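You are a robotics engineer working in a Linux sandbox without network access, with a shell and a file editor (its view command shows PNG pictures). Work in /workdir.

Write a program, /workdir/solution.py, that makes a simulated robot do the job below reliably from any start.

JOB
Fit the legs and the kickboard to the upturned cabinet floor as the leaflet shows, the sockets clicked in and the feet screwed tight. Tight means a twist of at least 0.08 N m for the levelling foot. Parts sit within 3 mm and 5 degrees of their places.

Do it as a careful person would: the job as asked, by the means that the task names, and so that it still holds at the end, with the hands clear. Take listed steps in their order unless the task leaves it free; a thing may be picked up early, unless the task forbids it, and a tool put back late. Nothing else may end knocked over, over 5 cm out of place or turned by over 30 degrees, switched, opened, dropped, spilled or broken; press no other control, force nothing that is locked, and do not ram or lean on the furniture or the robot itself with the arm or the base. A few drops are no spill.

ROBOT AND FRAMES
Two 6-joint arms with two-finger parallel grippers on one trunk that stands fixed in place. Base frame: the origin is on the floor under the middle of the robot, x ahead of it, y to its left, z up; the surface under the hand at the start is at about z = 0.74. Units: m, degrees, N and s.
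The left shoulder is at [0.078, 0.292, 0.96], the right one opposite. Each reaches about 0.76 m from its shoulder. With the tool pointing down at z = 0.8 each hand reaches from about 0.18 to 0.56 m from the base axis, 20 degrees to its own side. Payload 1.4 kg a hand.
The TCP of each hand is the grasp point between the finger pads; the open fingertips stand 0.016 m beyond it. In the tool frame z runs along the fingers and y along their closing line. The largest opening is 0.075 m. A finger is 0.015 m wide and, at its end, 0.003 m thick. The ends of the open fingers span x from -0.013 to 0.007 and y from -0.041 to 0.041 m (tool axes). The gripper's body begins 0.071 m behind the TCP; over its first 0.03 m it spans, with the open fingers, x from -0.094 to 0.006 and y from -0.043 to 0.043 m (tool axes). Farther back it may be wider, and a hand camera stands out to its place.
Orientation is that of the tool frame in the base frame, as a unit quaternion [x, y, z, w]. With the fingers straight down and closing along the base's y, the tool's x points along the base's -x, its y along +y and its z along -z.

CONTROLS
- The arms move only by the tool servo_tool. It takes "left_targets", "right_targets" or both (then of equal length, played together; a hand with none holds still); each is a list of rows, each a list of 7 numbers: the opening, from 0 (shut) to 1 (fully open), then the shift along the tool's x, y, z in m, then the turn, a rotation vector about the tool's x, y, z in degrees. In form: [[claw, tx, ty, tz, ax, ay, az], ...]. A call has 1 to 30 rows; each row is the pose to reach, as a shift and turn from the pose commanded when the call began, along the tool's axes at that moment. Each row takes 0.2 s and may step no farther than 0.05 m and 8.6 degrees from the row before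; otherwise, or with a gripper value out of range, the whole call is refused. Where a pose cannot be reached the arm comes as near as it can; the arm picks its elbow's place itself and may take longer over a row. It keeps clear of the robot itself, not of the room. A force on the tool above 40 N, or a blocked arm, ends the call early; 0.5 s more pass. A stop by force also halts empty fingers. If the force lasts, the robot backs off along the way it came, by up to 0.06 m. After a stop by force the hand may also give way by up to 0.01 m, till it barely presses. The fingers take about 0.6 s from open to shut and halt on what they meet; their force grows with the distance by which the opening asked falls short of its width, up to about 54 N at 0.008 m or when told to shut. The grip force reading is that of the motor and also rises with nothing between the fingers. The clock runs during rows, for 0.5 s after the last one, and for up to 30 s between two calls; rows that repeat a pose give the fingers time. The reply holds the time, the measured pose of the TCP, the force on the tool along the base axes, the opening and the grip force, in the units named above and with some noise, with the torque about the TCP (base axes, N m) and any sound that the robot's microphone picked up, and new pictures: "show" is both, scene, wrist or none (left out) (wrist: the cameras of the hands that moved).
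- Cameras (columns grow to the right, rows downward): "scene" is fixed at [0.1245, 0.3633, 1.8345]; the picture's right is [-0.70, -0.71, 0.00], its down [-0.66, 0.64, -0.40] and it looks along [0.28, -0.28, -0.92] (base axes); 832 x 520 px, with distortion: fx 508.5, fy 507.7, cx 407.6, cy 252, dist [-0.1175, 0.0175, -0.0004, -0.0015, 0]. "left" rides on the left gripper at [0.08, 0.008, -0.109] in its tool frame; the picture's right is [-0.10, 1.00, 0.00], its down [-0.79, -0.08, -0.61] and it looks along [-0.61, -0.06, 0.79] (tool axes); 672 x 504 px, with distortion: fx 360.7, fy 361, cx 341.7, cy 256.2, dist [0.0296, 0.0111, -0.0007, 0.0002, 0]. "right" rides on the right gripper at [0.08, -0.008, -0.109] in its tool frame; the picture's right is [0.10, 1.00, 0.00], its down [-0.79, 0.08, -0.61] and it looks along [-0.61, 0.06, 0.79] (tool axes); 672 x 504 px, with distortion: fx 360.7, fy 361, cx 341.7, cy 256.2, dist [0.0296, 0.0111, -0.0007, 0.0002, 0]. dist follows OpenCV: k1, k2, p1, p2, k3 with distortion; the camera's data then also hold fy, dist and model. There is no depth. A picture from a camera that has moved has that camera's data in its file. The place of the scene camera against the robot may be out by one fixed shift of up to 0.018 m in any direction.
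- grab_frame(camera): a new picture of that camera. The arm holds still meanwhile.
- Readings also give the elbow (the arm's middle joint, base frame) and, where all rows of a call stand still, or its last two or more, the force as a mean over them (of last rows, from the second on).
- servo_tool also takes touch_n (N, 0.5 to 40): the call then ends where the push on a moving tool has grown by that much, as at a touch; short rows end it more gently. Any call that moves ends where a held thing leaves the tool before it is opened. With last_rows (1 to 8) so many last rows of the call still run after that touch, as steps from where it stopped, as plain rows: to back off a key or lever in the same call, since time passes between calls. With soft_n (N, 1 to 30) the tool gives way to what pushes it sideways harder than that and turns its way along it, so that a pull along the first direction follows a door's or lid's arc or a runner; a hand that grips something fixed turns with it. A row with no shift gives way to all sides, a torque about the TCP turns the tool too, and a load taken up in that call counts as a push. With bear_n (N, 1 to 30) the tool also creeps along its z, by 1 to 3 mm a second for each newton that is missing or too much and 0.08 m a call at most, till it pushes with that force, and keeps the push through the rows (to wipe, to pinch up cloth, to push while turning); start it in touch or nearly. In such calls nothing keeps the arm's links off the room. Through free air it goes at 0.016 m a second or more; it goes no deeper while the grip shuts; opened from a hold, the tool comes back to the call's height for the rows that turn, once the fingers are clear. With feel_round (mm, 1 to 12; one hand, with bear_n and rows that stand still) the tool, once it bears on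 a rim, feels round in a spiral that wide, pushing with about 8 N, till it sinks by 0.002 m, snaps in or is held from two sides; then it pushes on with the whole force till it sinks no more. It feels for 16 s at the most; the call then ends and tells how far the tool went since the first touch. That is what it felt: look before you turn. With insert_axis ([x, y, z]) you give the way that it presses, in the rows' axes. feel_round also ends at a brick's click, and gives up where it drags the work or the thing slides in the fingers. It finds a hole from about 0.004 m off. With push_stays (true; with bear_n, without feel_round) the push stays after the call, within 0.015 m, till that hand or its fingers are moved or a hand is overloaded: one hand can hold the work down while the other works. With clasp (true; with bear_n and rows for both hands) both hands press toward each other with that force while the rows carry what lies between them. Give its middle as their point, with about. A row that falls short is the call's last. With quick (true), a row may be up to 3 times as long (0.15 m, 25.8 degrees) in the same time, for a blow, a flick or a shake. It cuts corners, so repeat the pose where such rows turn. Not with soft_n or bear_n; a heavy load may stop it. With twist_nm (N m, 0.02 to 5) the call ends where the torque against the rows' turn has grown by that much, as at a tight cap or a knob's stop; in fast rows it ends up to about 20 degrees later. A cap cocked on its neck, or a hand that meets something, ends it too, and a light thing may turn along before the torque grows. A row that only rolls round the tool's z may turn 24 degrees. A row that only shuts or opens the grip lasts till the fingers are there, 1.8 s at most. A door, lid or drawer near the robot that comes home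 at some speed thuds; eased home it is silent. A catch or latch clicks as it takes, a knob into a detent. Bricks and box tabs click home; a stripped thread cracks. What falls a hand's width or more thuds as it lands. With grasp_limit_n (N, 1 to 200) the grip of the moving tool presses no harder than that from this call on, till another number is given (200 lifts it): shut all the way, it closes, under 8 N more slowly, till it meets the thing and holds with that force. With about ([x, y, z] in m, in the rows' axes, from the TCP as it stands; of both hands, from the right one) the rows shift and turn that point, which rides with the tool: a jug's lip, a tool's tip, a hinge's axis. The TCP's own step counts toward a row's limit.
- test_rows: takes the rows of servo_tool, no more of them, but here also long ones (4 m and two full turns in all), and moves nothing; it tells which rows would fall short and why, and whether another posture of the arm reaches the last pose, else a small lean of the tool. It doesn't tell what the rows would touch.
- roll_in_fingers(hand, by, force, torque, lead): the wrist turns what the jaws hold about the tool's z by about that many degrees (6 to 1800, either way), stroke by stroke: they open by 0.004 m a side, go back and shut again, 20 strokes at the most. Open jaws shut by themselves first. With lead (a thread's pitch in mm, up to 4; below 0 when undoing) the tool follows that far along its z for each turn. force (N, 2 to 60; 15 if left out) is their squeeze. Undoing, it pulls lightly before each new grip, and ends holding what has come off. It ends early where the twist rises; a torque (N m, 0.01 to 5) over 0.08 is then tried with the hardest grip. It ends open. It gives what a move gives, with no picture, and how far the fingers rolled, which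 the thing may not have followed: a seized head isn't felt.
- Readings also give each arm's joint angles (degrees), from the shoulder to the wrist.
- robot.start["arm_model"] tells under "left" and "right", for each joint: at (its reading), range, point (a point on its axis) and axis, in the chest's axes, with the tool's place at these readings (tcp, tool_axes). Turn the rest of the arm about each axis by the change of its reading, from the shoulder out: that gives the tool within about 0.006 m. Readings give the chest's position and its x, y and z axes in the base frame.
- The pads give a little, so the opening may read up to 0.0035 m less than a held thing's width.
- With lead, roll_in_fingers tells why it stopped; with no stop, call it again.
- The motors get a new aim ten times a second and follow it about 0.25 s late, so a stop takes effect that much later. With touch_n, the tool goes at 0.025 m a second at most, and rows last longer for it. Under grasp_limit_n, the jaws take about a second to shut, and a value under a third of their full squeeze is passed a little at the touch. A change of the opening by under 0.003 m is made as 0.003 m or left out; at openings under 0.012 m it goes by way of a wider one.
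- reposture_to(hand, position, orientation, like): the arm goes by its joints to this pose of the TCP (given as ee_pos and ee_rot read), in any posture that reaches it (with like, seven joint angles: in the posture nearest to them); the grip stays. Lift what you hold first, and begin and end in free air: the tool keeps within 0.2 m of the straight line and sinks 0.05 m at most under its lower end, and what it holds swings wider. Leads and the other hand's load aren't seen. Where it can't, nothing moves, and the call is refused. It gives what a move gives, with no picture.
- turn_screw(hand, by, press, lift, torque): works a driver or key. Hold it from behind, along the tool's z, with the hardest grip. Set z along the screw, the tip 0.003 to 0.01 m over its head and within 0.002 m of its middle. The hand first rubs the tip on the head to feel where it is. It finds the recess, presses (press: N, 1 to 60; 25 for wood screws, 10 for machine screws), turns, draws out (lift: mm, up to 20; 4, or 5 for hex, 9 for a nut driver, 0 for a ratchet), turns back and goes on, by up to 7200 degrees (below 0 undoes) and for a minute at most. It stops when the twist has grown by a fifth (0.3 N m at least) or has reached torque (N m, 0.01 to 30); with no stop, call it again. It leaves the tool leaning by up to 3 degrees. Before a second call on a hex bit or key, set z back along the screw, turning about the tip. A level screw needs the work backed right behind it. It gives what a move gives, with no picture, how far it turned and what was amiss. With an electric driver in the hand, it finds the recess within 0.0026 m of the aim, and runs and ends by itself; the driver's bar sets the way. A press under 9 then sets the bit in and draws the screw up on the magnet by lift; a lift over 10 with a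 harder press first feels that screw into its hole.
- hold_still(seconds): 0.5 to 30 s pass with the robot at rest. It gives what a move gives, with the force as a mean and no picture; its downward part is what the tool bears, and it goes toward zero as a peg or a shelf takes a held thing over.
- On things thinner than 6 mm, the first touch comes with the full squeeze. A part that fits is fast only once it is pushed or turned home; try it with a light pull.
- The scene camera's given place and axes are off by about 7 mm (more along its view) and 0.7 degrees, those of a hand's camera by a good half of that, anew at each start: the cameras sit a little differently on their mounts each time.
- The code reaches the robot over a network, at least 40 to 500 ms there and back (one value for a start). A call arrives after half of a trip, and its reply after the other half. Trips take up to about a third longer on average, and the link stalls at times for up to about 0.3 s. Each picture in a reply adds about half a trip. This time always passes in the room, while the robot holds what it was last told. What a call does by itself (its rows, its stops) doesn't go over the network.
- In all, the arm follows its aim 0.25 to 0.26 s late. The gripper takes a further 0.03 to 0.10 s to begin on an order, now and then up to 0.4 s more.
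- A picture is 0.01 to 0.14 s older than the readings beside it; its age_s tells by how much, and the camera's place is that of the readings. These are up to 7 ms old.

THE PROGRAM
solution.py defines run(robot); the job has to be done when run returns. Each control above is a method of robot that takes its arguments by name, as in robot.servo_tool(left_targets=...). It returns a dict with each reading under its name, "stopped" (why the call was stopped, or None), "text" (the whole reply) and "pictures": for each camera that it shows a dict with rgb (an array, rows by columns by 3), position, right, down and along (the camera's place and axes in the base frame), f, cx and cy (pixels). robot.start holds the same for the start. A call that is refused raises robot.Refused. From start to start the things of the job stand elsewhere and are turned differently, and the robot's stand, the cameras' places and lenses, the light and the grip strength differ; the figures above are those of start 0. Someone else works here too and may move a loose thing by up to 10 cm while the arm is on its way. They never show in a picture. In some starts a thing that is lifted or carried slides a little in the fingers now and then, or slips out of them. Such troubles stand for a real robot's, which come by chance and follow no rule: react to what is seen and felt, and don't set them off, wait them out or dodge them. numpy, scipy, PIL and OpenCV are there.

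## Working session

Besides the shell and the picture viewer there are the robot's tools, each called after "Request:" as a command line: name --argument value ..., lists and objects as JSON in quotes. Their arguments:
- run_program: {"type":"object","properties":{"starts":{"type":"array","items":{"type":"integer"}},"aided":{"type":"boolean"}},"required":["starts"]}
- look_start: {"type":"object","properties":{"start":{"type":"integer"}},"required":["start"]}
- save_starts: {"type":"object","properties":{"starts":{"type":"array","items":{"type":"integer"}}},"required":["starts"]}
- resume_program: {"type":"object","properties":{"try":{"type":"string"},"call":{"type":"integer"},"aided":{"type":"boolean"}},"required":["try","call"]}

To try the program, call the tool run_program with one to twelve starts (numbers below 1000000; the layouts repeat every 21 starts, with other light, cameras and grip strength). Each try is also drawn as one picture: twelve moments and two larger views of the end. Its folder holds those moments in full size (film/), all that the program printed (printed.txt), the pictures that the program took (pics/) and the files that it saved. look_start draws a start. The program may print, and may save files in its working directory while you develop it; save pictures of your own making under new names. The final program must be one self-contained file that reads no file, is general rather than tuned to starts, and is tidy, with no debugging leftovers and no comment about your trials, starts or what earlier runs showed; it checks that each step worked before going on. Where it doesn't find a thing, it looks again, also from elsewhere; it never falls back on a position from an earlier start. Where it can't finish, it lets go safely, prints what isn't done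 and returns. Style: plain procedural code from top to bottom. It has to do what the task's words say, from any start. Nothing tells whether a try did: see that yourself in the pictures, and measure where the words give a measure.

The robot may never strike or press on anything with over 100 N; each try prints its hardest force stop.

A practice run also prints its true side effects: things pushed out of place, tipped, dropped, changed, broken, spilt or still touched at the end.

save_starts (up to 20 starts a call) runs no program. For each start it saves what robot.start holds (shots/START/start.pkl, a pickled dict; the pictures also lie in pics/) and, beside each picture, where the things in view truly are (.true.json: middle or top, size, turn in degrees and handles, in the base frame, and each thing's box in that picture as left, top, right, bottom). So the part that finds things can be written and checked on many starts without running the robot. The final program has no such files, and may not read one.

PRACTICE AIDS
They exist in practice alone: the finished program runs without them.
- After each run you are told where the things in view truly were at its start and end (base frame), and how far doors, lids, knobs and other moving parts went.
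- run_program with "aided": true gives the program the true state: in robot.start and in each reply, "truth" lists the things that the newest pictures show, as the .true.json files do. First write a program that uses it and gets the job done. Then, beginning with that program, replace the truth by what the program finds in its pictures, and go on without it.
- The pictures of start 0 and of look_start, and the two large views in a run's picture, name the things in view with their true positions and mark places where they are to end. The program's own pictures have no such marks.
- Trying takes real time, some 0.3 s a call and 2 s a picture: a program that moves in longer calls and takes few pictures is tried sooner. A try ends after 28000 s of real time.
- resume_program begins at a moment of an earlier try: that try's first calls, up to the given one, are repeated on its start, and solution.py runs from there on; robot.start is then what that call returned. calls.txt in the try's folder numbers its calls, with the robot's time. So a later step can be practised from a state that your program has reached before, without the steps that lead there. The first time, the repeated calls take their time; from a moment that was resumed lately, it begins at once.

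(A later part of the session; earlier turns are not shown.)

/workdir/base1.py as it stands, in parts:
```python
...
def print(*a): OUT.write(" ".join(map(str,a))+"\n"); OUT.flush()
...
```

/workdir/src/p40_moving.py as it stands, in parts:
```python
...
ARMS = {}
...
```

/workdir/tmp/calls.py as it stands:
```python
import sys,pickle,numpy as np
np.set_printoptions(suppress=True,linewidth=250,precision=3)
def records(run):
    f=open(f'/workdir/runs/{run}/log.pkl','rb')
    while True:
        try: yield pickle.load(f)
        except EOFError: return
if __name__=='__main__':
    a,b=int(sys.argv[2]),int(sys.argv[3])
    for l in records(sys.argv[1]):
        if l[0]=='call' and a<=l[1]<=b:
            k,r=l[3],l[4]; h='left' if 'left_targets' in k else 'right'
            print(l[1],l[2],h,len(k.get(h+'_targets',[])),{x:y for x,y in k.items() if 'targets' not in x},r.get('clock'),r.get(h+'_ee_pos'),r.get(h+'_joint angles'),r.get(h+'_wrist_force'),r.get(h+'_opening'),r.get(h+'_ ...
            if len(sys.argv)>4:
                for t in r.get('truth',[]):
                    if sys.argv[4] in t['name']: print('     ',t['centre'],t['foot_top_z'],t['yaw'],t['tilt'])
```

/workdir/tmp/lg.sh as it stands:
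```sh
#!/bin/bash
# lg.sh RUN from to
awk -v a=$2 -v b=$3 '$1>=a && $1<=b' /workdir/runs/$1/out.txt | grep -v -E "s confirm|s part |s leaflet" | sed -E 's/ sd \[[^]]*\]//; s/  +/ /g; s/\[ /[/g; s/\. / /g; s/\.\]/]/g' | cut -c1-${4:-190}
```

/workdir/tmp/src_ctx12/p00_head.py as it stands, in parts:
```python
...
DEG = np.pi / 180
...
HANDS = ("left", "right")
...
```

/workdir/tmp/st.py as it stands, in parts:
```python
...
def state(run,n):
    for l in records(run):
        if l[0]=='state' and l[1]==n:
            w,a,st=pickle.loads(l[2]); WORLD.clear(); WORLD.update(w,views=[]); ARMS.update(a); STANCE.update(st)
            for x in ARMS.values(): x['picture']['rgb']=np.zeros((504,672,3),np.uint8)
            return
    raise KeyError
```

```bash
cd /workdir/tmp; export OMP_NUM_THREADS=1 OPENBLAS_NUM_THREADS=1; cat > sk.py <<'E'
from calls import records
import sys,glob,os,numpy as np
from scipy.spatial.transform import Rotation as R
# per stroke: hand turn, foot turn, stops
for d in sorted(glob.glob('/workdir/runs/'+sys.argv[1])):
    run=os.path.basename(d)
    if not os.path.exists(d+'/log.pkl'): continue
    prev=None; cur=None; out=[]
    def foot(r,h):
        ts=[t for t in r.get('truth',[]) if 'foot' in t['name']]
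        if not ts: return None
        p=np.array(r[h+'_ee_pos']); t=min(ts,key=lambda t:np.linalg.norm(np.array(t['centre'][:2])-p[:2]))
        return t if np.linalg.norm(np.array(t['centre'][:2])-p[:2])<.03 else None
    def yaw(r,h):
        m=R.from_quat(r[h+'_ee_rot']).as_matrix(); return np.degrees(np.arctan2(m[1,1],m[0,1]))
    for l in records(run):
        if l[0]!='call' or l[2]!='servo_tool': continue
        k,r=l[3],l[4]; h='left' if 'left_targets' in k else 'right'
        if 'twist_nm' in k:
            if cur is None: cur=dict(n=l[1],h=h,f0=foot(prev,h),y0=yaw(prev,h),p0=np.array(prev[h+'_ee_pos']),T=[],st='',g=prev[h+'_grasp_force'],tilt=[])
            cur['T'].append(r[h+'_wrist_torque'][2]); cur['y1']=yaw(r,h); cur['st']=('TW' if 'torque' in r['stopped'] else 'LEFT' if 'left the' in r['stopped'] else 'other') if r['stopped'] else ''
            cur['f1']=foot(r,h)
        elif cur is not None:
            if cur['f0'] and cur['f1']:
                ht=(cur['y0']-cur['y1'])%360; ft=(cur['f0']['yaw']-cur['f1']['yaw']+20)%360-20
                if cur['st'] or ht-ft>12 or len(sys.argv)>2: print(run,cur['n'],cur['h'][0],'hand %.0f foot %.0f'%(ht,ft),'z',cur['f0']['centre'][2],cur['f1']['centre'][2],'tilt',cur['f1']['tilt'],cur['T'],cur['g'],cur['st'])
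            else: print(run,cur['n'],'no truth',cur['st'])
            cur=None
        prev=r
E
python3 sk.py '040_*' | head -90
```

```text
040_start42 395 l hand 154 foot 154 z 0.861 0.859 tilt 1 [0.05, 0.14] 13.4 TW
040_start42 476 r hand 154 foot 5 z 0.859 0.858 tilt 1 [0.48, 0.43] 10.2 
040_start43 444 r hand 154 foot 2 z 0.858 0.858 tilt 0 [0.64, 0.37] 7.9 
040_start43 524 l hand 152 foot 5 z 0.858 0.858 tilt 1 [0.63, 0.59] 12.4 
040_start43 602 r hand 154 foot 7 z 0.859 0.859 tilt 1 [0.55, 0.38] 13.1 
040_start43 715 l hand 19 foot 4 z 0.858 0.858 tilt 1 [0.0] 14.1 TW
040_start44 391 l hand 154 foot 154 z 0.86 0.858 tilt 1 [0.1, 0.13] 11.8 TW
040_start44 469 l hand 101 foot 0 z 0.858 0.859 tilt 1 [0.71, -0.06] 12.2 TW
040_start44 550 l hand 2 foot 0 z 0.859 0.859 tilt 1 [-0.05] 10.3 TW
040_start44 629 l hand 153 foot 152 z 0.86 0.859 tilt 0 [0.1, 0.01] 11.4 TW
040_start45 592 l hand 152 foot 7 z 0.858 0.858 tilt 1 [0.55, 0.51] 12.2 
040_start45 672 no truth LEFT
040_start45 681 l hand 135 foot 4 z 0.859 0.86 tilt 3 [0.35, -0.03] 13.1 TW
040_start49 426 r hand 85 foot 14 z 0.858 0.858 tilt 1 [0.37, -0.01] 14.9 TW
040_start49 584 r hand 85 foot 3 z 0.858 0.858 tilt 0 [0.51, 0.05] 11.6 TW
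040_start49 664 l hand 85 foot 4 z 0.858 0.858 tilt 0 [0.32, 0.05] 12.8 TW
040_start51 387 l hand 154 foot 4 z 0.858 0.858 tilt 1 [0.37, 0.34] 10.7 
040_start51 499 l hand 94 foot 1 z 0.858 0.858 tilt 1 [0.31, -0.03] 11.8 TW
040_start51 743 l hand 20 foot 5 z 0.858 0.858 tilt 1 [0.1] 11.1 TW
040_start54 376 l hand 11 foot 3 z 0.858 0.858 tilt 0 [0.19] 6.7 TW
040_start54 451 r hand 154 foot 154 z 0.86 0.858 tilt 1 [0.04, 0.14] 9.7 TW
040_start54 572 l hand 149 foot 148 z 0.86 0.859 tilt 6 [0.09, 0.07] 10.8 TW
040_start54 654 r hand 154 foot 4 z 0.858 0.858 tilt 0 [0.57, 0.38] 9.5 
040_start60 399 l hand 19 foot 3 z 0.858 0.858 tilt 0 [0.04] 9.5 TW
040_start60 476 l hand 154 foot 4 z 0.858 0.858 tilt 1 [0.62, 0.43] 11.2 
040_start60 561 l hand 154 foot 3 z 0.858 0.858 tilt 0 [0.5, 0.3] 9.1 
040_start60 640 l hand 3 foot 3 z 0.858 0.858 tilt 0 [0.12] 11.9 TW
040_start62 535 l hand 153 foot 9 z 0.858 0.858 tilt 0 [0.65, 0.5] 11.8 
040_start62 618 r hand 7 foot 6 z 0.858 0.858 tilt 1 [0.08] 13.3 TW
040_start62 700 l hand 18 foot 8 z 0.858 0.858 tilt 0 [0.1] 9.3 TW
040_start62 777 r hand 154 foot 2 z 0.858 0.858 tilt 1 [0.51, 0.33] 8.4 
```

```bash
cd /workdir/tmp; export OMP_NUM_THREADS=1 OPENBLAS_NUM_THREADS=1; cat q9.py; python3 q9.py 040_start54 0.304 0.148 | head -70; bash lg.sh 040_start54 520 576 190 | grep -E "turned|shut|STROKE|height|PLAN|twist"
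```

```text
import sys,numpy as np
from calls import records
run=sys.argv[1]; xy=np.array([float(sys.argv[2]),float(sys.argv[3])]); prev=None; out=[]
for l in records(run):
    if l[0]!='call' or 'truth' not in l[4]: continue
    s=[t for t in l[4]['truth'] if t['name']=='leg socket' and np.linalg.norm(np.array(t['centre'][:2])-xy)<.01]
    cur=(s[0]['centre'][2],s[0]['foot_top_z'][0],s[0]['tilt']) if s else None
    if (cur and cur!=prev) or l[4].get('heard'): out.append('%d:%s%s'%(l[1],' '.join(map(str,cur)) if cur else '',' '+l[4]['heard'] if l[4].get('heard') else ''))
    prev=cur or prev
print(' | '.join(out))
77: snap | 99: snap | 111:0.795 0.775 1 | 112:0.781 0.762 0 | 113:0.781 0.761 3 | 114:0.781 0.762 1 | 115:0.774 0.754 2 | 116:0.772 0.752 1 | 117:0.77 0.751 0 | 118:0.766 0.747 0 | 119:0.765 0.746 0 snap | 144:0.765 0.746 0 snap
528 1425s STROKE left 27 0
532 1439s foot height 13.75
534 1445s foot height 13.98
535 1447s shut l tcp [282.3 138 901.4] lag [-1 -0.6 0.2 -0.8 0.9 -0.4] F [2.5 -0.1 0.1] T [0.01, 0.02, -0.05] o 52.6 8.7
537 1455s turned l tcp [288.8 148.6 900.9] err [-0.6 -2.1 -0.4 1.1 -1.3 0.1] lag [-0.6 -1.1 0.8 -1.1 -2.3 -2 ] F [6.2 -1.6 0.4] T [0.1, -0.13, 0.09] o 52.6 14.6
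540 1464s foot height 12.38
541 1466s shut l tcp [283.1 136.3 900.3] lag [-1 -0.6 0.2 -0.7 1 -0.5] F [2.3 -0.2 -0.4] T [0.01, 0.04, -0.02] o 52.6 9.5
543 1474s turned l tcp [289.4 148.3 899.8] err [-1.7 -1.6 0.2 1.3 -0.8 0.3] lag [-0.5 -1.3 1.2 -1.8 -2.2 -2.2] F [6 -0.8 0.1] T [0.06, -0.06, 0.08] o 52.3 13.9
546 1483s foot height 11.13
547 1485s shut l tcp [284.6 136.8 899.5] lag [-0.8 -0.6 0.2 -0.8 1 -0.3] F [3.9 -0.9 0.1] T [-0.03, -0.03, -0.04] o 52.6 6.8
549 1494s turned l tcp [288.3 147.6 898.7] err [-3.4 -1.5 -0.9 1.3 -0.4 0 ] lag [-0.6 -1.3 1 -1.9 -1.9 -1.9] F [6.2 -1.9 0 ] T [0.08, -0.03, 0.09] o 52.6 14
552 1503s foot height 9.49
553 1505s shut l tcp [284.9 134.7 899.2] lag [-1 -0.6 0.2 -0.8 0.9 -0.4] F [2.8 -0.4 -0.3] T [0.01, 0.04, -0.06] o 52.6 12
555 1513s turned l tcp [288.1 147.8 898.1] err [-3.5 -0.8 -0.6 1.5 -0.4 0.3] lag [-0.6 -1.4 1 -2 -2.1 -2.2] F [5.4 -0.8 1.3] T [0.05, -0.02, 0.03] o 52.6 10.6
558 1522s foot height 7.12
559 1525s shut l tcp [283.3 134.6 896.1] lag [-1.2 -0.6 0.2 -0.7 0.9 -0.6] F [3.4 -0.8 -0.1] T [0.05, 0.03, -0.02] o 52.6 9.7
561 1533s turned l tcp [288.1 149.1 895.1] err [-2.8 0.6 -1.9 1.6 -0.5 0.4] lag [-0.4 -1.3 0.8 -1.9 -2.3 -2.1] F [6 -1.3 0.9] T [0.05, -0.01, 0.09] o 52.6 9.4
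564 1542s foot height 5.31
565 1544s shut l tcp [284 135.5 893.4] lag [-0.9 -0.6 0 -0.6 0.9 -0.4] F [5.1 -1.4 0.5] T [0.02, 0.06, -0.01] o 53 11
567 1552s turned l tcp [288.5 147.9 892.5] err [-3.4 -0.7 -2.2 1.4 -0.3 0.3] lag [-0.5 -1.4 1 -2 -1.9 -2.1] F [5.8 -1.5 0.2] T [0.04, -0.08, 0.07] o 53 11.6
570 1561s foot height 4
571 1563s shut l tcp [284.7 135.3 892.8] lag [-0.9 -0.6 0.2 -0.7 1 -0.4] F [3.5 -1 0.5] T [0.05, 0.06, 0.06] o 53 10.8
573 1572s turned l tcp [288 150.6 891.6] err [-3.9 1.9 -1.3 1.3 -0.6 6.4] lag [0 0 0 0 0 0] F [0.1 2.1 -0.2] T [-0.07, -0.01, 0.07] o 53 10.6
575 1575s twist l tcp [288.3 151.6 892 ] err [-0.1 0.4 0.5 0.1 0.1 2.8] lag [0.7 -1.6 1.4 -1.6 -0.1 -3.2] F [4.7 -2.5 1.2] T [-0.03, 0.11, 0.35] o 52.6 51.4
```

```bash
cd /workdir/tmp; export OMP_NUM_THREADS=1 OPENBLAS_NUM_THREADS=1; cat > s2.py <<'E'
import re,glob,numpy as np
np.set_printoptions(suppress=True,linewidth=200,precision=2)
E=[];H=[]
for f in sorted(glob.glob('/workdir/runs/040_*/out.txt')):
    L=open(f).read().split('\n'); 
    for i,l in enumerate(L):
        if ' turned ' in l:
            m=re.search(r'err \[(.*?)\].*F \[(.*?)\] T \[(.*?)\]',l); e=[float(x) for x in m[1].split()]; T=[float(x) for x in m[3].split(',')]
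            if '!' not in L[i-1][:14]: E.append(e+[T[2]])
        if 'foot height' in l:
            m=re.search(r'truth foot \[(.*?)\]',L[i+1])
            if m: H.append((float(l.split()[-1]),float(m[1].split(',')[2])*1000-858))
E=np.array(E);H=np.array(H)
print(len(E)); free=E[E[:,6]<.2]; print(len(free),np.percentile(free,[0,1,10,50,90,99,100],axis=0)); print(E[E[:,6]>=.2])
print(np.percentile(H[:,0]-H[:,1],[0,1,10,50,90,99,100]))
E
python3 s2.py
```

```text
260
221 [[-3.7  -3.8  -9.4  -1.   -1.3  -0.1   0.03]
 [-3.4  -2.56 -9.14 -0.6  -1.18  0.    0.04]
 [-1.6  -0.9  -7.4  -0.2  -0.7   0.2   0.06]
 [ 0.7   1.2  -4.3   0.2  -0.1   0.5   0.08]
 [ 3.1   3.7  -0.9   0.8   0.3   0.9   0.11]
 [ 5.2   5.6   2.5   1.48  0.78  1.18  0.18]
 [ 5.5   7.9   3.7   1.6   1.    1.6   0.19]]
[[ 0.1   1.   -3.    0.   -0.6   1.4   0.23]
 [-1.9   1.8  -0.5   0.1  -0.5   2.9   0.43]
 [-2.4  -0.3   0.2  -0.2   0.7   1.4   0.22]
 [-0.7   0.7  -2.1  -0.1  -0.3   2.1   0.35]
 [-1.1   3.4  -6.6   0.1  -0.2   1.1   0.24]
 [-2.4   2.7  -6.5  -0.2  -0.2   2.    0.37]
 [-0.2   3.   -3.3   0.4  -0.5   4.6   0.59]
 [-0.8   4.1  -5.2   1.1   0.2   1.5   0.21]
 [-4.8   5.5  -6.5   1.1   1.    2.3   0.38]
 [-1.5   1.1  -5.3   0.1   0.4   1.4   0.21]
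 [ 0.8   0.2  -7.9   0.1   0.    1.4   0.3 ]
 [ 3.3  -2.   -7.4  -0.2  -0.7   1.7   0.26]
 [-2.6   1.3  -0.1   0.    0.5   2.1   0.37]
 [ 1.7   2.3  -5.1   0.1  -0.1   1.7   0.23]
 [ 0.1   8.   -4.5   0.4  -0.3   3.9   0.51]
 [-0.6   2.2  -1.9   0.1   0.4   1.7   0.23]
 [-1.2   2.1  -9.    0.4   0.2   1.5   0.24]
 [-0.7   2.7  -3.8   0.3  -0.3   1.3   0.21]
 [ 1.3   1.   -5.   -0.   -0.5   1.3   0.23]
 [ 3.1   3.7  -7.6   0.5  -0.5   1.2   0.26]
 [ 3.1   4.5  -7.4   0.3  -0.5   2.8   0.34]
 [ 1.    3.   -5.4   0.5  -0.4   1.4   0.24]
 [ 3.3   2.2  -4.4   0.2  -0.8   1.6   0.2 ]
 [ 0.7   2.8  -2.6   0.5  -0.2   1.4   0.2 ]
 [-0.2   1.6  -5.2   0.1   0.1   1.5   0.21]
 [ 0.8   2.9  -3.6   0.6  -0.4   1.9   0.31]
 [-4.    3.4  -5.2   0.6   0.4   3.    0.38]
 [ 0.6   2.5  -3.4   0.3  -0.1   1.3   0.2 ]
 [ 3.3   3.1  -6.1   0.3  -0.8   1.2   0.22]
 [ 3.2   5.6  -5.1   0.6  -0.5   2.5   0.43]
 [ 0.8   0.6  -1.6   0.1   0.    1.9   0.28]
 [ 1.3  -0.   -0.4  -0.1  -0.4   2.2   0.3 ]
 [ 2.7   1.9  -2.2   0.5  -0.5   1.6   0.22]
 [ 3.5   2.4  -7.6   0.   -0.7   1.4   0.21]
 [ 1.1   3.6  -6.9   0.2  -0.1   3.3   0.5 ]
 [ 0.8   3.5  -5.8   0.6  -0.5   0.8   0.22]
 [ 0.9   2.1  -5.    0.3  -0.3   1.2   0.2 ]
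 [-1.3   2.6  -4.4   0.4   0.    1.1   0.25]
 [-4.2   4.   -4.    0.6   0.3   2.4   0.33]]
[-0.47 -0.13  1.03  2.16  3.06  3.57  3.91]
```

```bash
cd /workdir/tmp; export OMP_NUM_THREADS=1 OPENBLAS_NUM_THREADS=1; bash lg.sh 040_start54 516 548 190; python3 calls.py 040_start54 533 543 foot | cut -c1-260
```

```text
517 1405s fit floor holes 0.97 149 d [-1.4 -1.1 -3 0.2 0.5 1.6] at [288.8 149.6 753 ] -90.9 0.5
517 1405s hover foot 0 6.06 [2.9 -0.3 0 ]
519 1409s fit floor holes 0.97 153 d [0.5 0 -2.6 0.3 0.5 0.1] at [289.3 149.6 753.4] -90.8 0.5
519 1409s hover foot 1 5.41 [-0 -1.2 0 ]
520 1411s dropped err 0.2 -1.8 -1.5 -1.6 0.1 -1.9 lag 0.2 1.9 -0.2 -0.7 0.7 0.2 F -1 -3 1 T 0 0.05 0.06
521 1413s lower 22 0 err 3 -1.3 16.6 -0.6 -0.2 -0.3 lag -0.3 -2.5 0.8 -1.4 -1.2 -0.7 F 6 9 1 T -0.14 0.02 -0.07
521 1413s fit floor holes 0.90 182 d [1.4 0.2 -0.6 0.1 0.3 -0.2] at [290.7 149.8 755.4] -91.0 0.3
521 1413s landed 0 err 1.7 -1.8 -15.4 -0.4 -0 -0.1 lag -0.3 -2.5 0.8 -1.4 -1.2 -0.7 F 6 9 1 T -0.14 0.02 -0.07
522 1415s lower 20 0 err 1.8 -1.1 15.7 -0.3 -0.1 0 lag 0.5 -2.2 -1.6 1 -0.9 0.9 F -0 -1 -5 T 0.05 -0.12 0.05
523 1417s lower 14 0 err 1.3 -1.7 15 -0.5 -0 0 lag 0.5 -2.1 1.5 -2.5 -1 0.9 F 6 7 1 T -0.13 -0.03 0.03
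524 1419s lower 10 0 err 1.1 -1.6 13 -0.5 -0.1 -0 lag 0.5 -2 1.7 -2.8 -1 0.8 F 6 6 1 T -0.12 0.01 0.03
525 1420s fit m foot 0.75 38 d [0.3 -1.1 2.1 1.3 0.8 0.2] at [291.1 147.1 840.8] 89.3 1.4
525 1420s fit floor holes 0.90 181 d [-0.6 -0.9 -0.4 0.2 0.4 -0.2] at [290.1 148.9 755.6] -91.2 0.4
525 1420s pushed foot [1.7 -1.9 2.6 0.6 0.7 0.4]
527 1423s open r tcp [293.9 143.1 898.5] lag [0.1 -0.9 -0.1 -0.8 -0.2 0.3] F [2.3 2 -0.3] T [-0.06, -0.02, 0.0] o 72.5 0
528 1425s fit floor holes 0.84 56 d [-0.4 1.7 -3.8 0.2 0.1 0.2] at [289.6 150.6 752.2] -90.9 0.2
528 1425s fit m foot 0.95 75 d [1.5 -1.8 3.2 -0.4 -0.5 -0.3] at [291.3 148.5 837.7] 88.8 0.4
528 1425s seated? foot [1.8 1.5 15.2 0.5 -0.4 -0 ] 179.71
528 1425s truth foot [0.304, 0.149, 0.87] [0.838, 0.902] yaw 31 tilt 0
528 1425s STATE step
528 1425s STROKE left 27 0
532 1439s fit m foot 0.96 105 d [-0.9 -1.9 1.7 0.4 0.3 1.9] at [288.7 148.8 840 ] 90.6 0.5
532 1439s foot height 13.75
532 1439s truth foot [0.304, 0.149, 0.87] [0.838, 0.902] yaw 31 tilt 0
534 1445s fit m foot 0.95 126 d [1.6 -0.8 2 -0.5 0.4 -0.5] at [290.3 148 840.3] 90.2 0.7
534 1445s foot height 13.98
534 1445s truth foot [0.304, 0.149, 0.87] [0.838, 0.902] yaw 31 tilt 0
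535 1447s shut l tcp [282.3 138 901.4] lag [-1 -0.6 0.2 -0.8 0.9 -0.4] F [2.5 -0.1 0.1] T [0.01, 0.02, -0.05] o 52.6 8.7
537 1455s turned l tcp [288.8 148.6 900.9] err [-0.6 -2.1 -0.4 1.1 -1.3 0.1] lag [-0.6 -1.1 0.8 -1.1 -2.3 -2 ] F [6.2 -1.6 0.4] T [0.1, -0.13, 0.09] o 52.6 14.6
540 1464s fit m foot 0.94 120 d [0.6 -0.7 2.1 -0.5 0.3 -5.1] at [291 147.2 838.7] 85.1 0.6
540 1464s foot height 12.38
540 1464s truth foot [0.305, 0.149, 0.868] [0.836, 0.9] yaw -124 tilt 0
541 1466s shut l tcp [283.1 136.3 900.3] lag [-1 -0.6 0.2 -0.7 1 -0.5] F [2.3 -0.2 -0.4] T [0.01, 0.04, -0.02] o 52.6 9.5
543 1474s turned l tcp [289.4 148.3 899.8] err [-1.7 -1.6 0.2 1.3 -0.8 0.3] lag [-0.5 -1.3 1.2 -1.8 -2.2 -2.2] F [6 -0.8 0.1] T [0.06, -0.06, 0.08] o 52.3 13.9
546 1483s fit m foot 0.94 118 d [-0.1 -0.5 0.9 -0.9 0.5 -5.3] at [290.9 146.7 837.4] 79.9 1.0
546 1483s foot height 11.13
546 1483s truth foot [0.305, 0.149, 0.867] [0.835, 0.899] yaw 80 tilt 0
547 1485s shut l tcp [284.6 136.8 899.5] lag [-0.8 -0.6 0.2 -0.8 1 -0.3] F [3.9 -0.9 0.1] T [-0.03, -0.03, -0.04] o 52.6 6.8
533 servo_tool left 5 {} 1440.5 [0.2944, 0.1365, 0.9036] [33.9, 12.2, 0.0, 108.2, 56.7, 88.2, -0.2] [0.2, 0.1, 2.6] 0.0749 0.0
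      [0.428, -0.083, 0.858] [0.826, 0.89] 115.0 0
      [0.432, 0.146, 0.858] [0.826, 0.89] 88.0 0
      [0.304, 0.149, 0.87] [0.838, 0.902] 31.0 0
      [0.411, -0.397, 0.772] [0.74, 0.804] -2.0 0
534 servo_tool left 17 {'show': 'wrist'} 1444.6 [0.2961, 0.1365, 0.904] [25.6, 6.2, 0.0, 115.7, 55.5, 88.7, 69.7] [4.7, -3.4, 1.7] 0.0749 0.1
      [0.428, -0.083, 0.858] [0.826, 0.89] 115.0 0
      [0.432, 0.146, 0.858] [0.826, 0.89] 88.0 0
      [0.304, 0.149, 0.87] [0.838, 0.902] 31.0 0
      [0.411, -0.397, 0.772] [0.74, 0.804] -2.0 0
535 servo_tool left 6 {'grasp_limit_n': 15} 1446.8 [0.2936, 0.133, 0.9038] [26.4, 6.3, 0.0, 115.8, 55.5, 88.5, 70.1] [2.7, -0.6, 0.3] 0.0526 8.7
      [0.428, -0.083, 0.858] [0.826, 0.89] 115.0 0
      [0.432, 0.146, 0.858] [0.826, 0.89] 88.0 0
      [0.305, 0.149, 0.87] [0.838, 0.903] 31.0 1
      [0.411, -0.397, 0.772] [0.74, 0.804] -2.0 0
536 servo_tool left 15 {'twist_nm': 0.15} 1451.3 [0.2907, 0.1432, 0.9009] [34.9, 12.2, 0.0, 109.0, 57.2, 90.1, -4.1] [-4.5, 4.3, 0.1] 0.0523 13.9
      [0.428, -0.083, 0.858] [0.826, 0.89] 115.0 0
      [0.432, 0.146, 0.858] [0.826, 0.89] 88.0 0
      [0.304, 0.145, 0.87] [0.836, 0.903] -52.0 2
      [0.411, -0.397, 0.772] [0.74, 0.804] -2.0 0
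537 servo_tool left 14 {'twist_nm': 0.15} 1454.8 [0.2983, 0.1391, 0.9016] [42.3, 6.4, 0.0, 115.9, 55.0, 90.2, -69.4] [6.0, -2.0, 1.0] 0.0526 14.6
      [0.428, -0.083, 0.858] [0.826, 0.89] 115.0 0
      [0.432, 0.146, 0.858] [0.826, 0.89] 88.0 0
      [0.299, 0.141, 0.869] [0.835, 0.904] -125.0 5
      [0.411, -0.397, 0.772] [0.74, 0.804] -2.0 0
538 servo_tool left 4 {} 1456.5 [0.2933, 0.1326, 0.9003] [42.8, 6.3, 0.0, 115.9, 55.0, 88.1, -69.8] [4.9, -2.2, 0.7] 0.0749 0.1
      [0.428, -0.083, 0.858] [0.826, 0.89] 115.0 0
      [0.432, 0.146, 0.858] [0.826, 0.89] 88.0 0
      [0.305, 0.149, 0.868] [0.836, 0.9] -124.0 0
      [0.411, -0.397, 0.772] [0.74, 0.804] -2.0 0
539 servo_tool left 16 {} 1460.5 [0.296, 0.1366, 0.9023] [33.1, 12.5, 0.0, 108.1, 56.4, 88.5, 4.6] [-5.1, 2.7, -1.3] 0.0749 0.1
      [0.428, -0.083, 0.858] [0.826, 0.89] 115.0 0
      [0.432, 0.146, 0.858] [0.826, 0.89] 88.0 0
      [0.305, 0.149, 0.868] [0.836, 0.9] -124.0 0
      [0.411, -0.397, 0.772] [0.74, 0.804] -2.0 0
540 servo_tool left 14 {'show': 'wrist'} 1464.0 [0.2967, 0.135, 0.9025] [25.8, 6.6, 0.0, 115.6, 55.4, 88.6, 69.9] [5.1, -4.1, 0.7] 0.0749 0.0
      [0.428, -0.083, 0.858] [0.826, 0.89] 115.0 0
      [0.432, 0.146, 0.858] [0.826, 0.89] 88.0 0
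      [0.305, 0.149, 0.868] [0.836, 0.9] -124.0 0
      [0.411, -0.397, 0.772] [0.74, 0.804] -2.0 0
541 servo_tool left 6 {'grasp_limit_n': 15} 1466.2 [0.2944, 0.1312, 0.9026] [26.6, 6.7, 0.0, 115.6, 55.3, 88.4, 70.2] [1.2, -0.2, -0.1] 0.0526 9.5
      [0.428, -0.083, 0.858] [0.826, 0.89] 115.0 0
      [0.432, 0.146, 0.858] [0.826, 0.89] 88.0 0
      [0.306, 0.147, 0.869] [0.836, 0.901] -124.0 1
      [0.411, -0.397, 0.772] [0.74, 0.804] -2.0 0
542 servo_tool left 15 {'twist_nm': 0.15} 1470.3 [0.2915, 0.1425, 0.8991] [34.8, 12.9, 0.0, 108.6, 57.4, 89.9, -4.2] [-4.3, 3.9, 0.6] 0.0523 13.7
      [0.428, -0.083, 0.858] [0.826, 0.89] 115.0 0
      [0.432, 0.146, 0.858] [0.826, 0.89] 88.0 0
      [0.305, 0.144, 0.868] [0.835, 0.902] 153.0 3
      [0.411, -0.397, 0.772] [0.74, 0.804] -2.0 0
543 servo_tool left 14 {'twist_nm': 0.15} 1473.8 [0.2989, 0.1389, 0.9004] [42.2, 7.1, 0.0, 115.4, 55.3, 90.0, -69.3] [5.6, -1.2, 0.1] 0.0523 13.9
      [0.428, -0.083, 0.858] [0.826, 0.89] 115.0 0
      [0.432, 0.146, 0.858] [0.826, 0.89] 88.0 0
      [0.3, 0.141, 0.867] [0.832, 0.903] 80.0 6
      [0.411, -0.397, 0.772] [0.74, 0.804] -2.0 0
```

```bash
cd /workdir/tmp; export OMP_NUM_THREADS=1 OPENBLAS_NUM_THREADS=1; cat > s3.py <<'E'
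import re,glob,numpy as np
np.set_printoptions(suppress=True,linewidth=200,precision=1)
for f in sorted(glob.glob('/workdir/runs/040_*/out.txt')):
    L=open(f).read().split('\n'); cur=[]; hand=None
    def flush():
        if cur: 
            c=np.array(cur); print(f[14:25],hand,n,'at',at[:2].round(),'x',c[:,0],'y',c[:,1].mean().round(1),'z',c[:,2].mean().round(1))
    for i,l in enumerate(L):
        if 'STROKE' in l:
            flush(); cur=[]; hand=l.split()[3]; n=l.split()[4:6]
        if 'foot height' in l:
            for j in (1,2,3):
                m=re.search(r'fit m foot.* at \[(.*?)\]',L[i-j])
                if m: break
            at=np.array([float(x) for x in m[1].split()])
            if ' shut ' in L[i+2]:
                p=np.array([float(x) for x in re.search(r'tcp \[(.*?)\]',L[i+2])[1].split()])
                b=np.arctan2(at[1]-(300 if hand=='left' else -300),at[0]-60)+np.radians(78)
                X=-np.array([np.cos(b),np.sin(b)]);Y=np.array([-np.sin(b),np.cos(b)])
                d=at-p; cur.append((d[:2]@X,d[:2]@Y,d[2]+55+8))
    flush()
E
python3 s3.py
```

```text
040_start42 left ['27', '0'] at [376. 160.] x [ 0.6 -1.4 -0.1 -1.2 -1.8 -0.2 -0.2] y 1.7 z -0.1
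040_start42 right ['27', '0'] at [364. -70.] x [0.5 1.1 0.9 2.1 1.2 1.5 1.8 2.2] y -0.1 z 1.2
040_start42 left ['27', '0'] at [249. 167.] x [ 0.7  0.   0.  -0.5 -0.   0.1  0. ] y 2.9 z -1.2
040_start42 right ['27', '0'] at [236. -61.] x [-1.5  0.7 -0.2 -0.8  0.  -0.9 -1.1] y -0.7 z 1.6
040_start43 right ['27', '8'] at [432.  -7.] x [-2.6 -5.  -3.9 -2.7 -4.3 -3.7 -3.6 -4. ] y -0.2 z 6.2
040_start43 left ['27', '0'] at [313. 229.] x [ 0.9  0.1 -0.4 -1.5 -0.1 -1.2 -0.5 -0.4] y 0.9 z 1.8
040_start43 right ['27', '0'] at [304.   0.] x [-1.1 -2.3 -2.9 -3.6 -2.7 -4.7 -2.9 -3.9] y -1.3 z 5.5
040_start43 left ['27', '0'] at [441. 223.] x [ 0.3 -2.7 -3.4 -2.3 -2.6 -2.7 -2.4 -3.1] y 1.2 z 4.8
040_start44 left ['27', '12'] at [478.  46.] x [-0.1 -1.1 -2.5 -1.9 -2.8 -0.8 -2.3] y -0.2 z 0.9
040_start44 left ['27', '0'] at [442. 274.] x [ 0.2  0.6 -1.4 -1.6 -1.2 -0.2 -0.6 -1.4] y -0.6 z 7.2
040_start44 left ['27', '0'] at [351.  27.] x [ 0.9 -0.6 -1.2 -0.7 -1.6 -0.5 -0.7 -0.9] y -0.9 z 7.1
040_start44 left ['27', '0'] at [316. 255.] x [ 0.5  0.  -0.1 -1.3 -0.4 -0.6 -0.4] y 0.4 z 3.9
040_start45 right ['27', '16'] at [478. -38.] x [-3.6 -3.8 -3.7 -4.8 -5.2 -4.1 -4. ] y 0.4 z -2.9
040_start45 left ['27', '0'] at [476. 193.] x [-1.5 -2.  -2.7 -1.8 -0.9 -2.1 -1.3 -1.6] y 0.7 z 3.8
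040_start45 left ['27', '0'] at [349. 188.] x [ 1.1 -0.9 -2.7 -1.2 -2.1 -1.7 -1.3 -1.2 -2.2] y 1.3 z 1.8
040_start45 right ['27', '0'] at [351. -36.] x [-1.1 -1.6  0.2 -1.   1.3 -1.6 -1.8] y -1.9 z 6.5
040_start49 right ['21', '20'] at [512. -50.] x [-1.  -1.8 -3.  -2.5 -2.1 -3.2 -1.8 -2.6 -2.9 -1.9] y -3.1 z 2.5
040_start49 left ['27', '4'] at [505. 181.] x [-3.3 -5.5 -5.7 -5.2 -6.2 -4.9 -5.9] y -0.6 z 8.1
040_start49 right ['27', '0'] at [386. -52.] x [ 1.8 -0.1  1.2  0.1  0.4 -1.3  0.2  0. ] y -0.5 z 2.7
040_start49 left ['27', '0'] at [379. 179.] x [-1.4 -3.2 -3.5 -2.5 -2.  -3.3 -1.4 -3.7] y 0.2 z 3.9
040_start51 left ['27', '0'] at [433.  75.] x [-3.6 -2.7 -1.8 -2.7 -3.5 -1.5 -2.9 -1.3] y -0.2 z 6.2
040_start51 left ['27', '0'] at [426. 304.] x [-0.1 -2.4 -2.8 -1.2 -3.4 -4.  -1.9 -2. ] y -0.5 z 5.0
040_start51 left ['27', '0'] at [306.  71.] x [-2.9 -2.5 -2.9 -1.3 -1.3 -2.  -3.7] y -0.2 z 3.9
040_start51 left ['27', '0'] at [299. 299.] x [-0.5 -2.  -1.7 -1.7 -3.4 -1.  -3.  -1. ] y 0.7 z 2.5
040_start54 left ['27', '0'] at [418. 144.] x [ 0.8  0.3 -0.6  0.2  0.1  0.6 -0.6  0.6] y 0.5 z 4.6
040_start54 right ['27', '0'] at [415. -86.] x [-1.2 -1.5 -3.3 -1.5 -2.  -2.1 -3. ] y 1.0 z 4.8
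040_start54 left ['27', '0'] at [291. 146.] x [-12.7 -13.3 -11.4 -12.1 -14.2 -13.1 -12.3] y 3.0 z 0.8
040_start54 right ['27', '0'] at [286. -82.] x [1.5 1.6 1.1 2.2 1.7 1.6 1.9 1.5] y -0.8 z 3.1
040_start60 left ['27', '0'] at [441. 239.] x [ 0.3 -1.9 -1.6 -1.3 -2.6 -1.7 -1.7 -2.1] y 1.1 z 2.8
040_start60 left ['27', '8'] at [431.  10.] x [-2.4 -4.1 -2.5 -4.6 -3.  -3.  -3.3 -2.5] y -1.7 z 4.9
040_start60 left ['27', '0'] at [314. 243.] x [-0.7 -1.4  0.2 -2.5 -1.  -1.9  0.6 -1. ] y 1.1 z 1.1
040_start60 left ['27', '0'] at [304.  14.] x [-1.6 -1.4 -2.  -2.1 -3.  -2.5 -2.6 -2.6] y 0.7 z 2.3
040_start62 left ['27', '8'] at [505. 132.] x [-3.7 -5.6 -5.9 -6.1 -5.  -6.4 -6.  -5.1] y -0.7 z 7.6
040_start62 right ['27', '8'] at [485. -95.] x [-0.4 -2.7 -1.9 -2.5 -2.7 -1.5 -3.4 -0.7] y -1.9 z 5.4
040_start62 left ['27', '0'] at [378. 146.] x [-1.8 -2.9 -3.1 -4.1 -4.3 -3.4 -3.5 -4.2] y 0.7 z 4.5
040_start62 right ['27', '0'] at [360. -82.] x [ 0.5 -1.  -0.2 -0.7 -1.2 -0.9 -1.4 -0.5] y -0.7 z 3.6
```

```bash
cd /workdir/tmp; export OMP_NUM_THREADS=1 OPENBLAS_NUM_THREADS=1; cat st.py; grep -n "def dbg_arm" -A16 ../hooks.py; cat > s4.py <<'E'
from st import *
import glob,os
np.set_printoptions(suppress=True,linewidth=200,precision=1)
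for d in sorted(glob.glob('/workdir/runs/040_*')):
    run=os.path.basename(d); S=[l for l in records(run) if l[0]=='state']
    for l in S[1::6] if run!='040_start54' else S:
        A=[x for x in l if isinstance(x,dict) and 'left' in x and isinstance(x['left'],dict)] or [pickle.loads(x) for x in l if isinstance(x,bytes)]
        print(run,l[1],type(l[2]),len(l)); break
    break
E
python3 s4.py; grep -n "resync" ../runs/040_start54/out.txt | cut -c1-140
```

```text
import sys; sys.path.insert(0,'/workdir'); sys.path.insert(0,'/workdir/tmp')
import dev as D
from dev import *
from calls import records
for _n in ('dbg','dbg_fit','dbg_arm','dbg_part','dbg_truth','dbg_plan','dbg_state','dbg_views','dbg_world'): setattr(D,_n,lambda *a:None)
def state(run,n):
    for l in records(run):
        if l[0]=='state' and l[1]==n:
            w,a,st=pickle.loads(l[2]); WORLD.clear(); WORLD.update(w,views=[]); ARMS.update(a); STANCE.update(st)
            for x in ARMS.values(): x['picture']['rgb']=np.zeros((504,672,3),np.uint8)
            return
    raise KeyError
43:def dbg_arm(tag,hand,goal=None):
44-    a=ARMS[hand]; r=WORLD['reply']; T=tool_now(hand)
45-    dbg(tag,hand[0],'tcp',(T[:3,3]/MM).round(1),*(['err',mmd(step_between(goal,T))] if goal is not None else []),'lag',((a['aim']-a['q'])/DEG).round(1),'F',np.round(r.get(hand+'_mean force',r[hand+'_wrist_force']),1),'T',r[hand+'_wrist_torque'],'o',round(a['opening']/MM,1),r[hand+'_grasp_force'])
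46-def dbg_state(tag=''):
47-    arms={h:dict(a,picture={k:v for k,v in a['picture'].items() if k!='rgb'}) for h,a in ARMS.items()}
48-    _pk.dump(('state',_N[0],_pk.dumps(({k:v for k,v in WORLD.items() if k not in ('robot','reply','views')},arms,STANCE)),tag),_LOG); _LOG.flush(); dbg('STATE',tag)
49-_STATE=None
50-def restore(robot):
51-    import base64
52-    w,a,st=_pk.loads(base64.b64decode(_STATE[1])); _N[0]=_STATE[0]; WORLD.update(w,robot=robot,reply=robot.start,views=[]); ARMS.update(a); STANCE.update(st)
53-    for x in ARMS.values(): x['picture']['rgb']=np.zeros((504,672,3),np.uint8)
54-    dbg('RESUMED')
55-def _logged(run):
56-    def wrapped(robot):
57-        t=_time.process_time()
58-        try: run(_Proxy(robot))
59-        except Exception: _OUT.write(_tb.format_exc()); print('CRASH',_tb.format_exc()[-100:])
040_start42 82 <class 'bytes'> 4
1:1 0s resync r [0. 0. 0. 0. 0. 0.] [-0.  0. -0. -0. -0.  0.]
2:3 5s resync l [-0. -0. -0. -0. -0.  0.] [-0.  0. -0. -0. -0. -0.]
3:13 37s resync l [ 0.3  1.6 -2.2  1.5  1.1  0.7] [-0.  -0.  -0.  -0.1  0.  -0.1]
4:19 56s resync l [ 0.3 -2.4  1.3  0.8  1.3  0.7] [-0.1  0.   0.2 -0.2 -0.  -0.1]
84:88 286s resync l [-0.2 -2.5 -0.3  0.6  0.4 -0.4] [ 0.   0.1  0.1 -0.1  0.   0. ]
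145:134 398s resync l [-0.1  1.1  1.3 -1.2 -0.8 -0.5] [ 0.1 -0.1 -0.   0.1  0.2  0.1]
146:136 403s resync l [ 0.3  1.5  0.8 -0.7  0.8  0.5] [-0.1 -0.1  0.   0.  -0.1 -0. ]
167:148 424s resync l [ 0.2 -2.3 -0.5  1.1  0.7  0.4] [-0.   0.  -0.1 -0.1 -0.1 -0.1]
175:155 447s resync l [ 0.2 -2.7 -1.   1.   0.5  0.3] [-0.   0.2  0.  -0.1 -0.  -0. ]
212:179 516s resync l [-0.2 -2.  -2.3  1.9  0.4 -0.3] [ 0.1  0.3 -0.3  0.1  0.  -0. ]
214:182 527s resync l [ 0.1  1.6  1.4 -1.   1.1  0.3] [-0.1 -0.2  0.1 -0.1 -0.1 -0. ]
215:184 530s resync l [ 0.3 -2.6  1.9 -1.1 -0.9  0.7] [-0.   0.1  0.1 -0.1 -0.   0. ]
222:192 543s resync l [-0.1 -2.3 -0.5  1.  -0.6  0.4] [ 0.1  0.  -0.  -0.2 -0.   0. ]
230:199 565s resync l [-0.2 -2.5 -0.5  0.6 -0.6  0.3] [ 0.   0.2 -0.2  0.1 -0.  -0. ]
232:201 573s resync l [-0.1 -2.8  1.4 -1.6  0.7  0.6] [-0.   0.1  0.1 -0.2 -0.1 -0.1]
258:219 614s resync l [ 0.1 -2.7 -0.8  1.1  0.4 -0.3] [-0.1  0.2 -0.  -0.  -0.1 -0. ]
350:261 716s resync l [-0.5  0.4  1.2 -1.5  0.8  0.3] [ 0.   0.   0.1 -0.1 -0.1 -0. ]
406:309 842s resync l [ 0.1  1.5 -0.8  1.5  0.9  0.6] [-0.   0.2 -0.8  0.3 -0.1 -0. ]
413:315 854s resync l [-0.1 -2.2 -0.5  0.9  0.5 -0.2] [ 0.   0.1  0.  -0.1 -0.1  0. ]
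415:317 862s resync l [-0.   1.1  1.2 -1.4 -1.1 -0.5] [ 0.  -0.1 -0.1  0.1  0.1 -0. ]
482:382 1055s resync l [ 0.2 -2.1 -1.4  1.8 -0.4 -0.3] [ 0.   0.  -0.2 -0.2  0.1  0. ]
484:385 1074s resync r [-0.3  0.6 -0.4 -0.7 -1.  -0.8] [-0.1 -0.1  0.1 -0.1  0.1 -0. ]
493:393 1090s resync r [ 0.2 -2.4 -1.2  1.5 -0.5  0.3] [-0.   0.2 -0.   0.   0.1 -0.1]
495:395 1095s resync r [ 0.1 -2.3  1.6 -1.2  1.   0.7] [-0.1 -0.   0.3 -0.2 -0.2 -0. ]
517:410 1123s resync r [-0.4 -2.3 -0.5  1.3 -1.   0.3] [ 0.1  0.1  0.1 -0.1  0.1 -0.1]
560:458 1282s resync r [-0.2 -2.1 -0.3  0.9 -0.3  0.3] [ 0.   0.  -0.1 -0.2  0.   0. ]
562:460 1294s resync r [-0.3  1.7  1.  -1.1  0.8 -0.6] [ 0.1 -0.1 -0.1  0.2 -0.1  0.1]
569:466 1306s resync r [ 0.2 -3.  -0.1  0.5  0.4  0.3] [-0.1  0.1  0.2 -0.1 -0.1 -0. ]
585:469 1314s resync r [ 0.2  1.6  0.2 -0.5 -1.2 -0.6] [-0.  -0.  -0.1  0.1  0.1 -0. ]
606:489 1353s resync r [-0.4 -1.4  3.3 -1.6 -0.3 -0.8] [ 0.1 -0.1  0.2 -0.1  0.   0.1]
631:511 1394s resync r [-0.2  1.9 -1.8  2.  -0.4 -0.4] [-0.   0.1 -0.6  0.4  0.1 -0. ]
633:513 1397s resync r [-0.   2.  -2.1  2.  -1.2 -0.9] [-0.1  0.1 -0.6  0.3  0.1  0. ]
634:515 1401s resync r [ 0.4 -2.9  2.2 -1.6 -1.6  0.5] [-0.1 -0.   0.3 -0.1 -0.  -0.1]
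698:579 1580s resync l [ 0.1 -1.5 -1.3  2.2 -0.5 -0.4] [-0.1  0.  -0.  -0.1  0.1 -0.1]
780:665 1830s resync l [-0.3  1.6 -0.5  1.3 -1.2 -0.9] [ 0.   0.  -0.3  0.2  0.1  0. ]
782:668 1834s resync l [ 0.5  1.4  0.8 -1.4  1.   0.7] [-0.1 -0.2  0.1 -0.1  0.1 -0.1]
787:674 1847s resync l [ 0.2  1.5 -0.2  0.9 -0.   0.2] [-0.   1.  -1.2  0.6  0.  -0. ]
792:678 1859s resync l [ 0.5 -2.9  1.7 -0.9 -1.2  0.6] [-0.  -0.   0.4 -0.2  0.1 -0.1]
```

```bash
cd /workdir/tmp; export OMP_NUM_THREADS=1 OPENBLAS_NUM_THREADS=1; cat > s4.py <<'E'
from st import *
import glob,os
np.set_printoptions(suppress=True,linewidth=200,precision=1)
state('040_start54',528)
for h in HANDS: print(h,(ARMS[h]['drag']/DEG).T,(ARMS[h]['aim']-ARMS[h]['q'])/DEG)
for l in records('040_start54'):
    if l[0]=='call' and (528<l[1]<=540 or 575<l[1]<582):
        k,r=l[3],l[4]; print(l[1],l[2],[x for x in k],r['left_joint angles'],[x for x in r if 'left' not in x and 'right' not in x and x not in ('clock','truth','stopped','text','pictures','chest position','chest axes')])
for d in sorted(glob.glob('/workdir/runs/040_*')):
    run=os.path.basename(d); S=[l for l in records(run) if l[0]=='state']
    w,a,st=pickle.loads(S[-1][2]); print(run,*[(a[h]['drag']/DEG).T.ravel() for h in HANDS],sep='\n   ')
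E
python3 s4.py; bash lg.sh 040_start54 574 582 200
```

```text
left [[ 0.  -0.  -0.3 -0.2  0.3  0.1]
 [ 0.4  1.4  1.   1.1  1.   0.7]] [ 0.4  0.1 -0.  -0.8  0.9 -0.3]
right [[-0.  -0.1 -0.5 -0.3  0.2 -0.1]
 [ 0.4  1.3  1.   1.1  1.   0.7]] [ 0.2  1.4 -0.2  1.1 -0.1  0.3]
529 servo_tool ['right_targets'] [-36.3, -25.4, 0.0, 73.1, 56.6, 88.1, -1.5] []
530 servo_tool ['right_targets'] [-36.3, -25.4, 0.0, 73.1, 56.6, 88.1, -1.5] []
531 servo_tool ['left_targets'] [26.1, 5.6, 0.0, 99.1, 62.2, 90.0, -0.3] []
532 servo_tool ['left_targets', 'show'] [33.8, 9.4, 0.0, 102.3, 63.2, 89.9, -0.3] []
533 servo_tool ['left_targets'] [33.9, 12.2, 0.0, 108.2, 56.7, 88.2, -0.2] []
534 servo_tool ['left_targets', 'show'] [25.6, 6.2, 0.0, 115.7, 55.5, 88.7, 69.7] []
535 servo_tool ['left_targets', 'grasp_limit_n'] [26.4, 6.3, 0.0, 115.8, 55.5, 88.5, 70.1] []
536 servo_tool ['left_targets', 'twist_nm'] [34.9, 12.2, 0.0, 109.0, 57.2, 90.1, -4.1] []
537 servo_tool ['left_targets', 'twist_nm'] [42.3, 6.4, 0.0, 115.9, 55.0, 90.2, -69.4] []
538 servo_tool ['left_targets'] [42.8, 6.3, 0.0, 115.9, 55.0, 88.1, -69.8] []
539 servo_tool ['left_targets'] [33.1, 12.5, 0.0, 108.1, 56.4, 88.5, 4.6] []
540 servo_tool ['left_targets', 'show'] [25.8, 6.6, 0.0, 115.6, 55.4, 88.6, 69.9] []
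576 servo_tool ['left_targets'] [41.7, 8.1, 0.0, 116.2, 53.7, 90.0, -64.2] []
577 servo_tool ['left_targets'] [41.7, 8.1, 0.0, 116.2, 53.7, 90.0, -64.1] []
578 servo_tool ['left_targets'] [41.9, 6.5, 0.0, 111.5, 59.7, 90.0, -64.1] []
579 reposture_to ['hand', 'position', 'orientation', 'like'] [41.8, 6.5, 0.0, 111.5, 59.6, 90.1, -64.2] []
580 servo_tool ['left_targets'] [-3.0, -11.0, 0.0, 90.1, 58.1, 89.3, -29.0] []
581 servo_tool ['left_targets'] [-36.3, -24.9, 0.0, 74.7, 57.0, 87.1, -1.3] []
040_start42
   [ 0.  -0.3 -0.3  0.1  0.1  0.1  0.4  1.5  1.   1.   1.   0.7]
   [-0.  -0.2 -0.2  0.2 -0.   0.1  0.4  1.3  1.   1.   1.   0.7]
040_start43
   [ 0.1  0.2 -0.6 -0.1  0.2  0.3  0.4  1.1  1.   1.1  1.   0.7]
   [ 0.1  0.1 -0.2 -0.2  0.3  0.2  0.4  1.3  1.   1.1  1.   0.7]
040_start44
   [ 0.  -0.1 -0.4 -0.  -0.1  0.2  0.4  1.1  1.   1.   0.9  0.7]
   [-0.  -0.  -0.4 -0.8  0.2  0.3  0.4  1.3  1.   1.1  1.   0.7]
040_start45
   [ 0.  -0.3 -0.8 -0.1 -0.5  0.2  0.4  1.5  1.   1.1  0.9  0.7]
   [ 0.  -0.1  0.  -0.2 -0.1  0.2  0.4  1.2  1.1  1.1  0.9  0.7]
040_start49
   [ 0.1  0.1 -0.5 -0.2 -0.1  0.   0.4  1.3  1.   1.1  0.9  0.7]
   [ 0.1 -0.2 -0.4  0.1 -0.1  0.   0.4  1.4  1.   1.   0.9  0.7]
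040_start51
   [ 0.  -0.1 -0.1 -0.3 -0.2 -0.1  0.4  1.2  1.1  1.1  0.9  0.7]
   [-0.3 -0.2 -0.5 -0.2  0.8 -0.1  0.4  1.3  1.   1.1  1.   0.7]
040_start54
   [-0.  -0.1 -0.5 -0.3 -0.1  0.2  0.4  1.3  1.   1.1  0.9  0.7]
   [-0.8  0.6 -1.3 -0.   0.8 -0.3  0.3  1.3  0.9  1.1  1.   0.6]
040_start60
   [ 0.  -0.1 -0.5  0.1 -0.   0.1  0.4  1.4  1.   1.   0.9  0.7]
   [-0.  -0.  -0.2 -0.5  0.3  0.2  0.4  1.3  1.   1.1  1.   0.7]
040_start62
   [ 0.1 -0.1 -0.2  0.5 -0.   0.1  0.4  1.2  1.   1.   1.   0.7]
   [ 0.  -0.1 -0.3 -0.   0.1  0.2  0.4  1.3  1.   1.1  1.   0.7]
575 1575s twist l tcp [288.3 151.6 892 ] err [-0.1 0.4 0.5 0.1 0.1 2.8] lag [0.7 -1.6 1.4 -1.6 -0.1 -3.2] F [4.7 -2.5 1.2] T [-0.03, 0.11, 0.35] o 52.6 51.4
578 1580s STATE step
578 1580s PLAN foot [397 -400 772] tilt 0 right seat 1 slant 10 pad [0 0 52] [-18 29 111 32 95 27]
579 1580s resync l [0.1 -1.5 -1.3 2.2 -0.5 -0.4] [-0.1 0 -0 -0.1 0.1 -0.1]
582 1596s fit m foot 1.00 129 d [-0.3 1.7 1.8 -0.1 -0.2 -1 ] at [396.2 -398.6 741.3] -1.1 0.2
```

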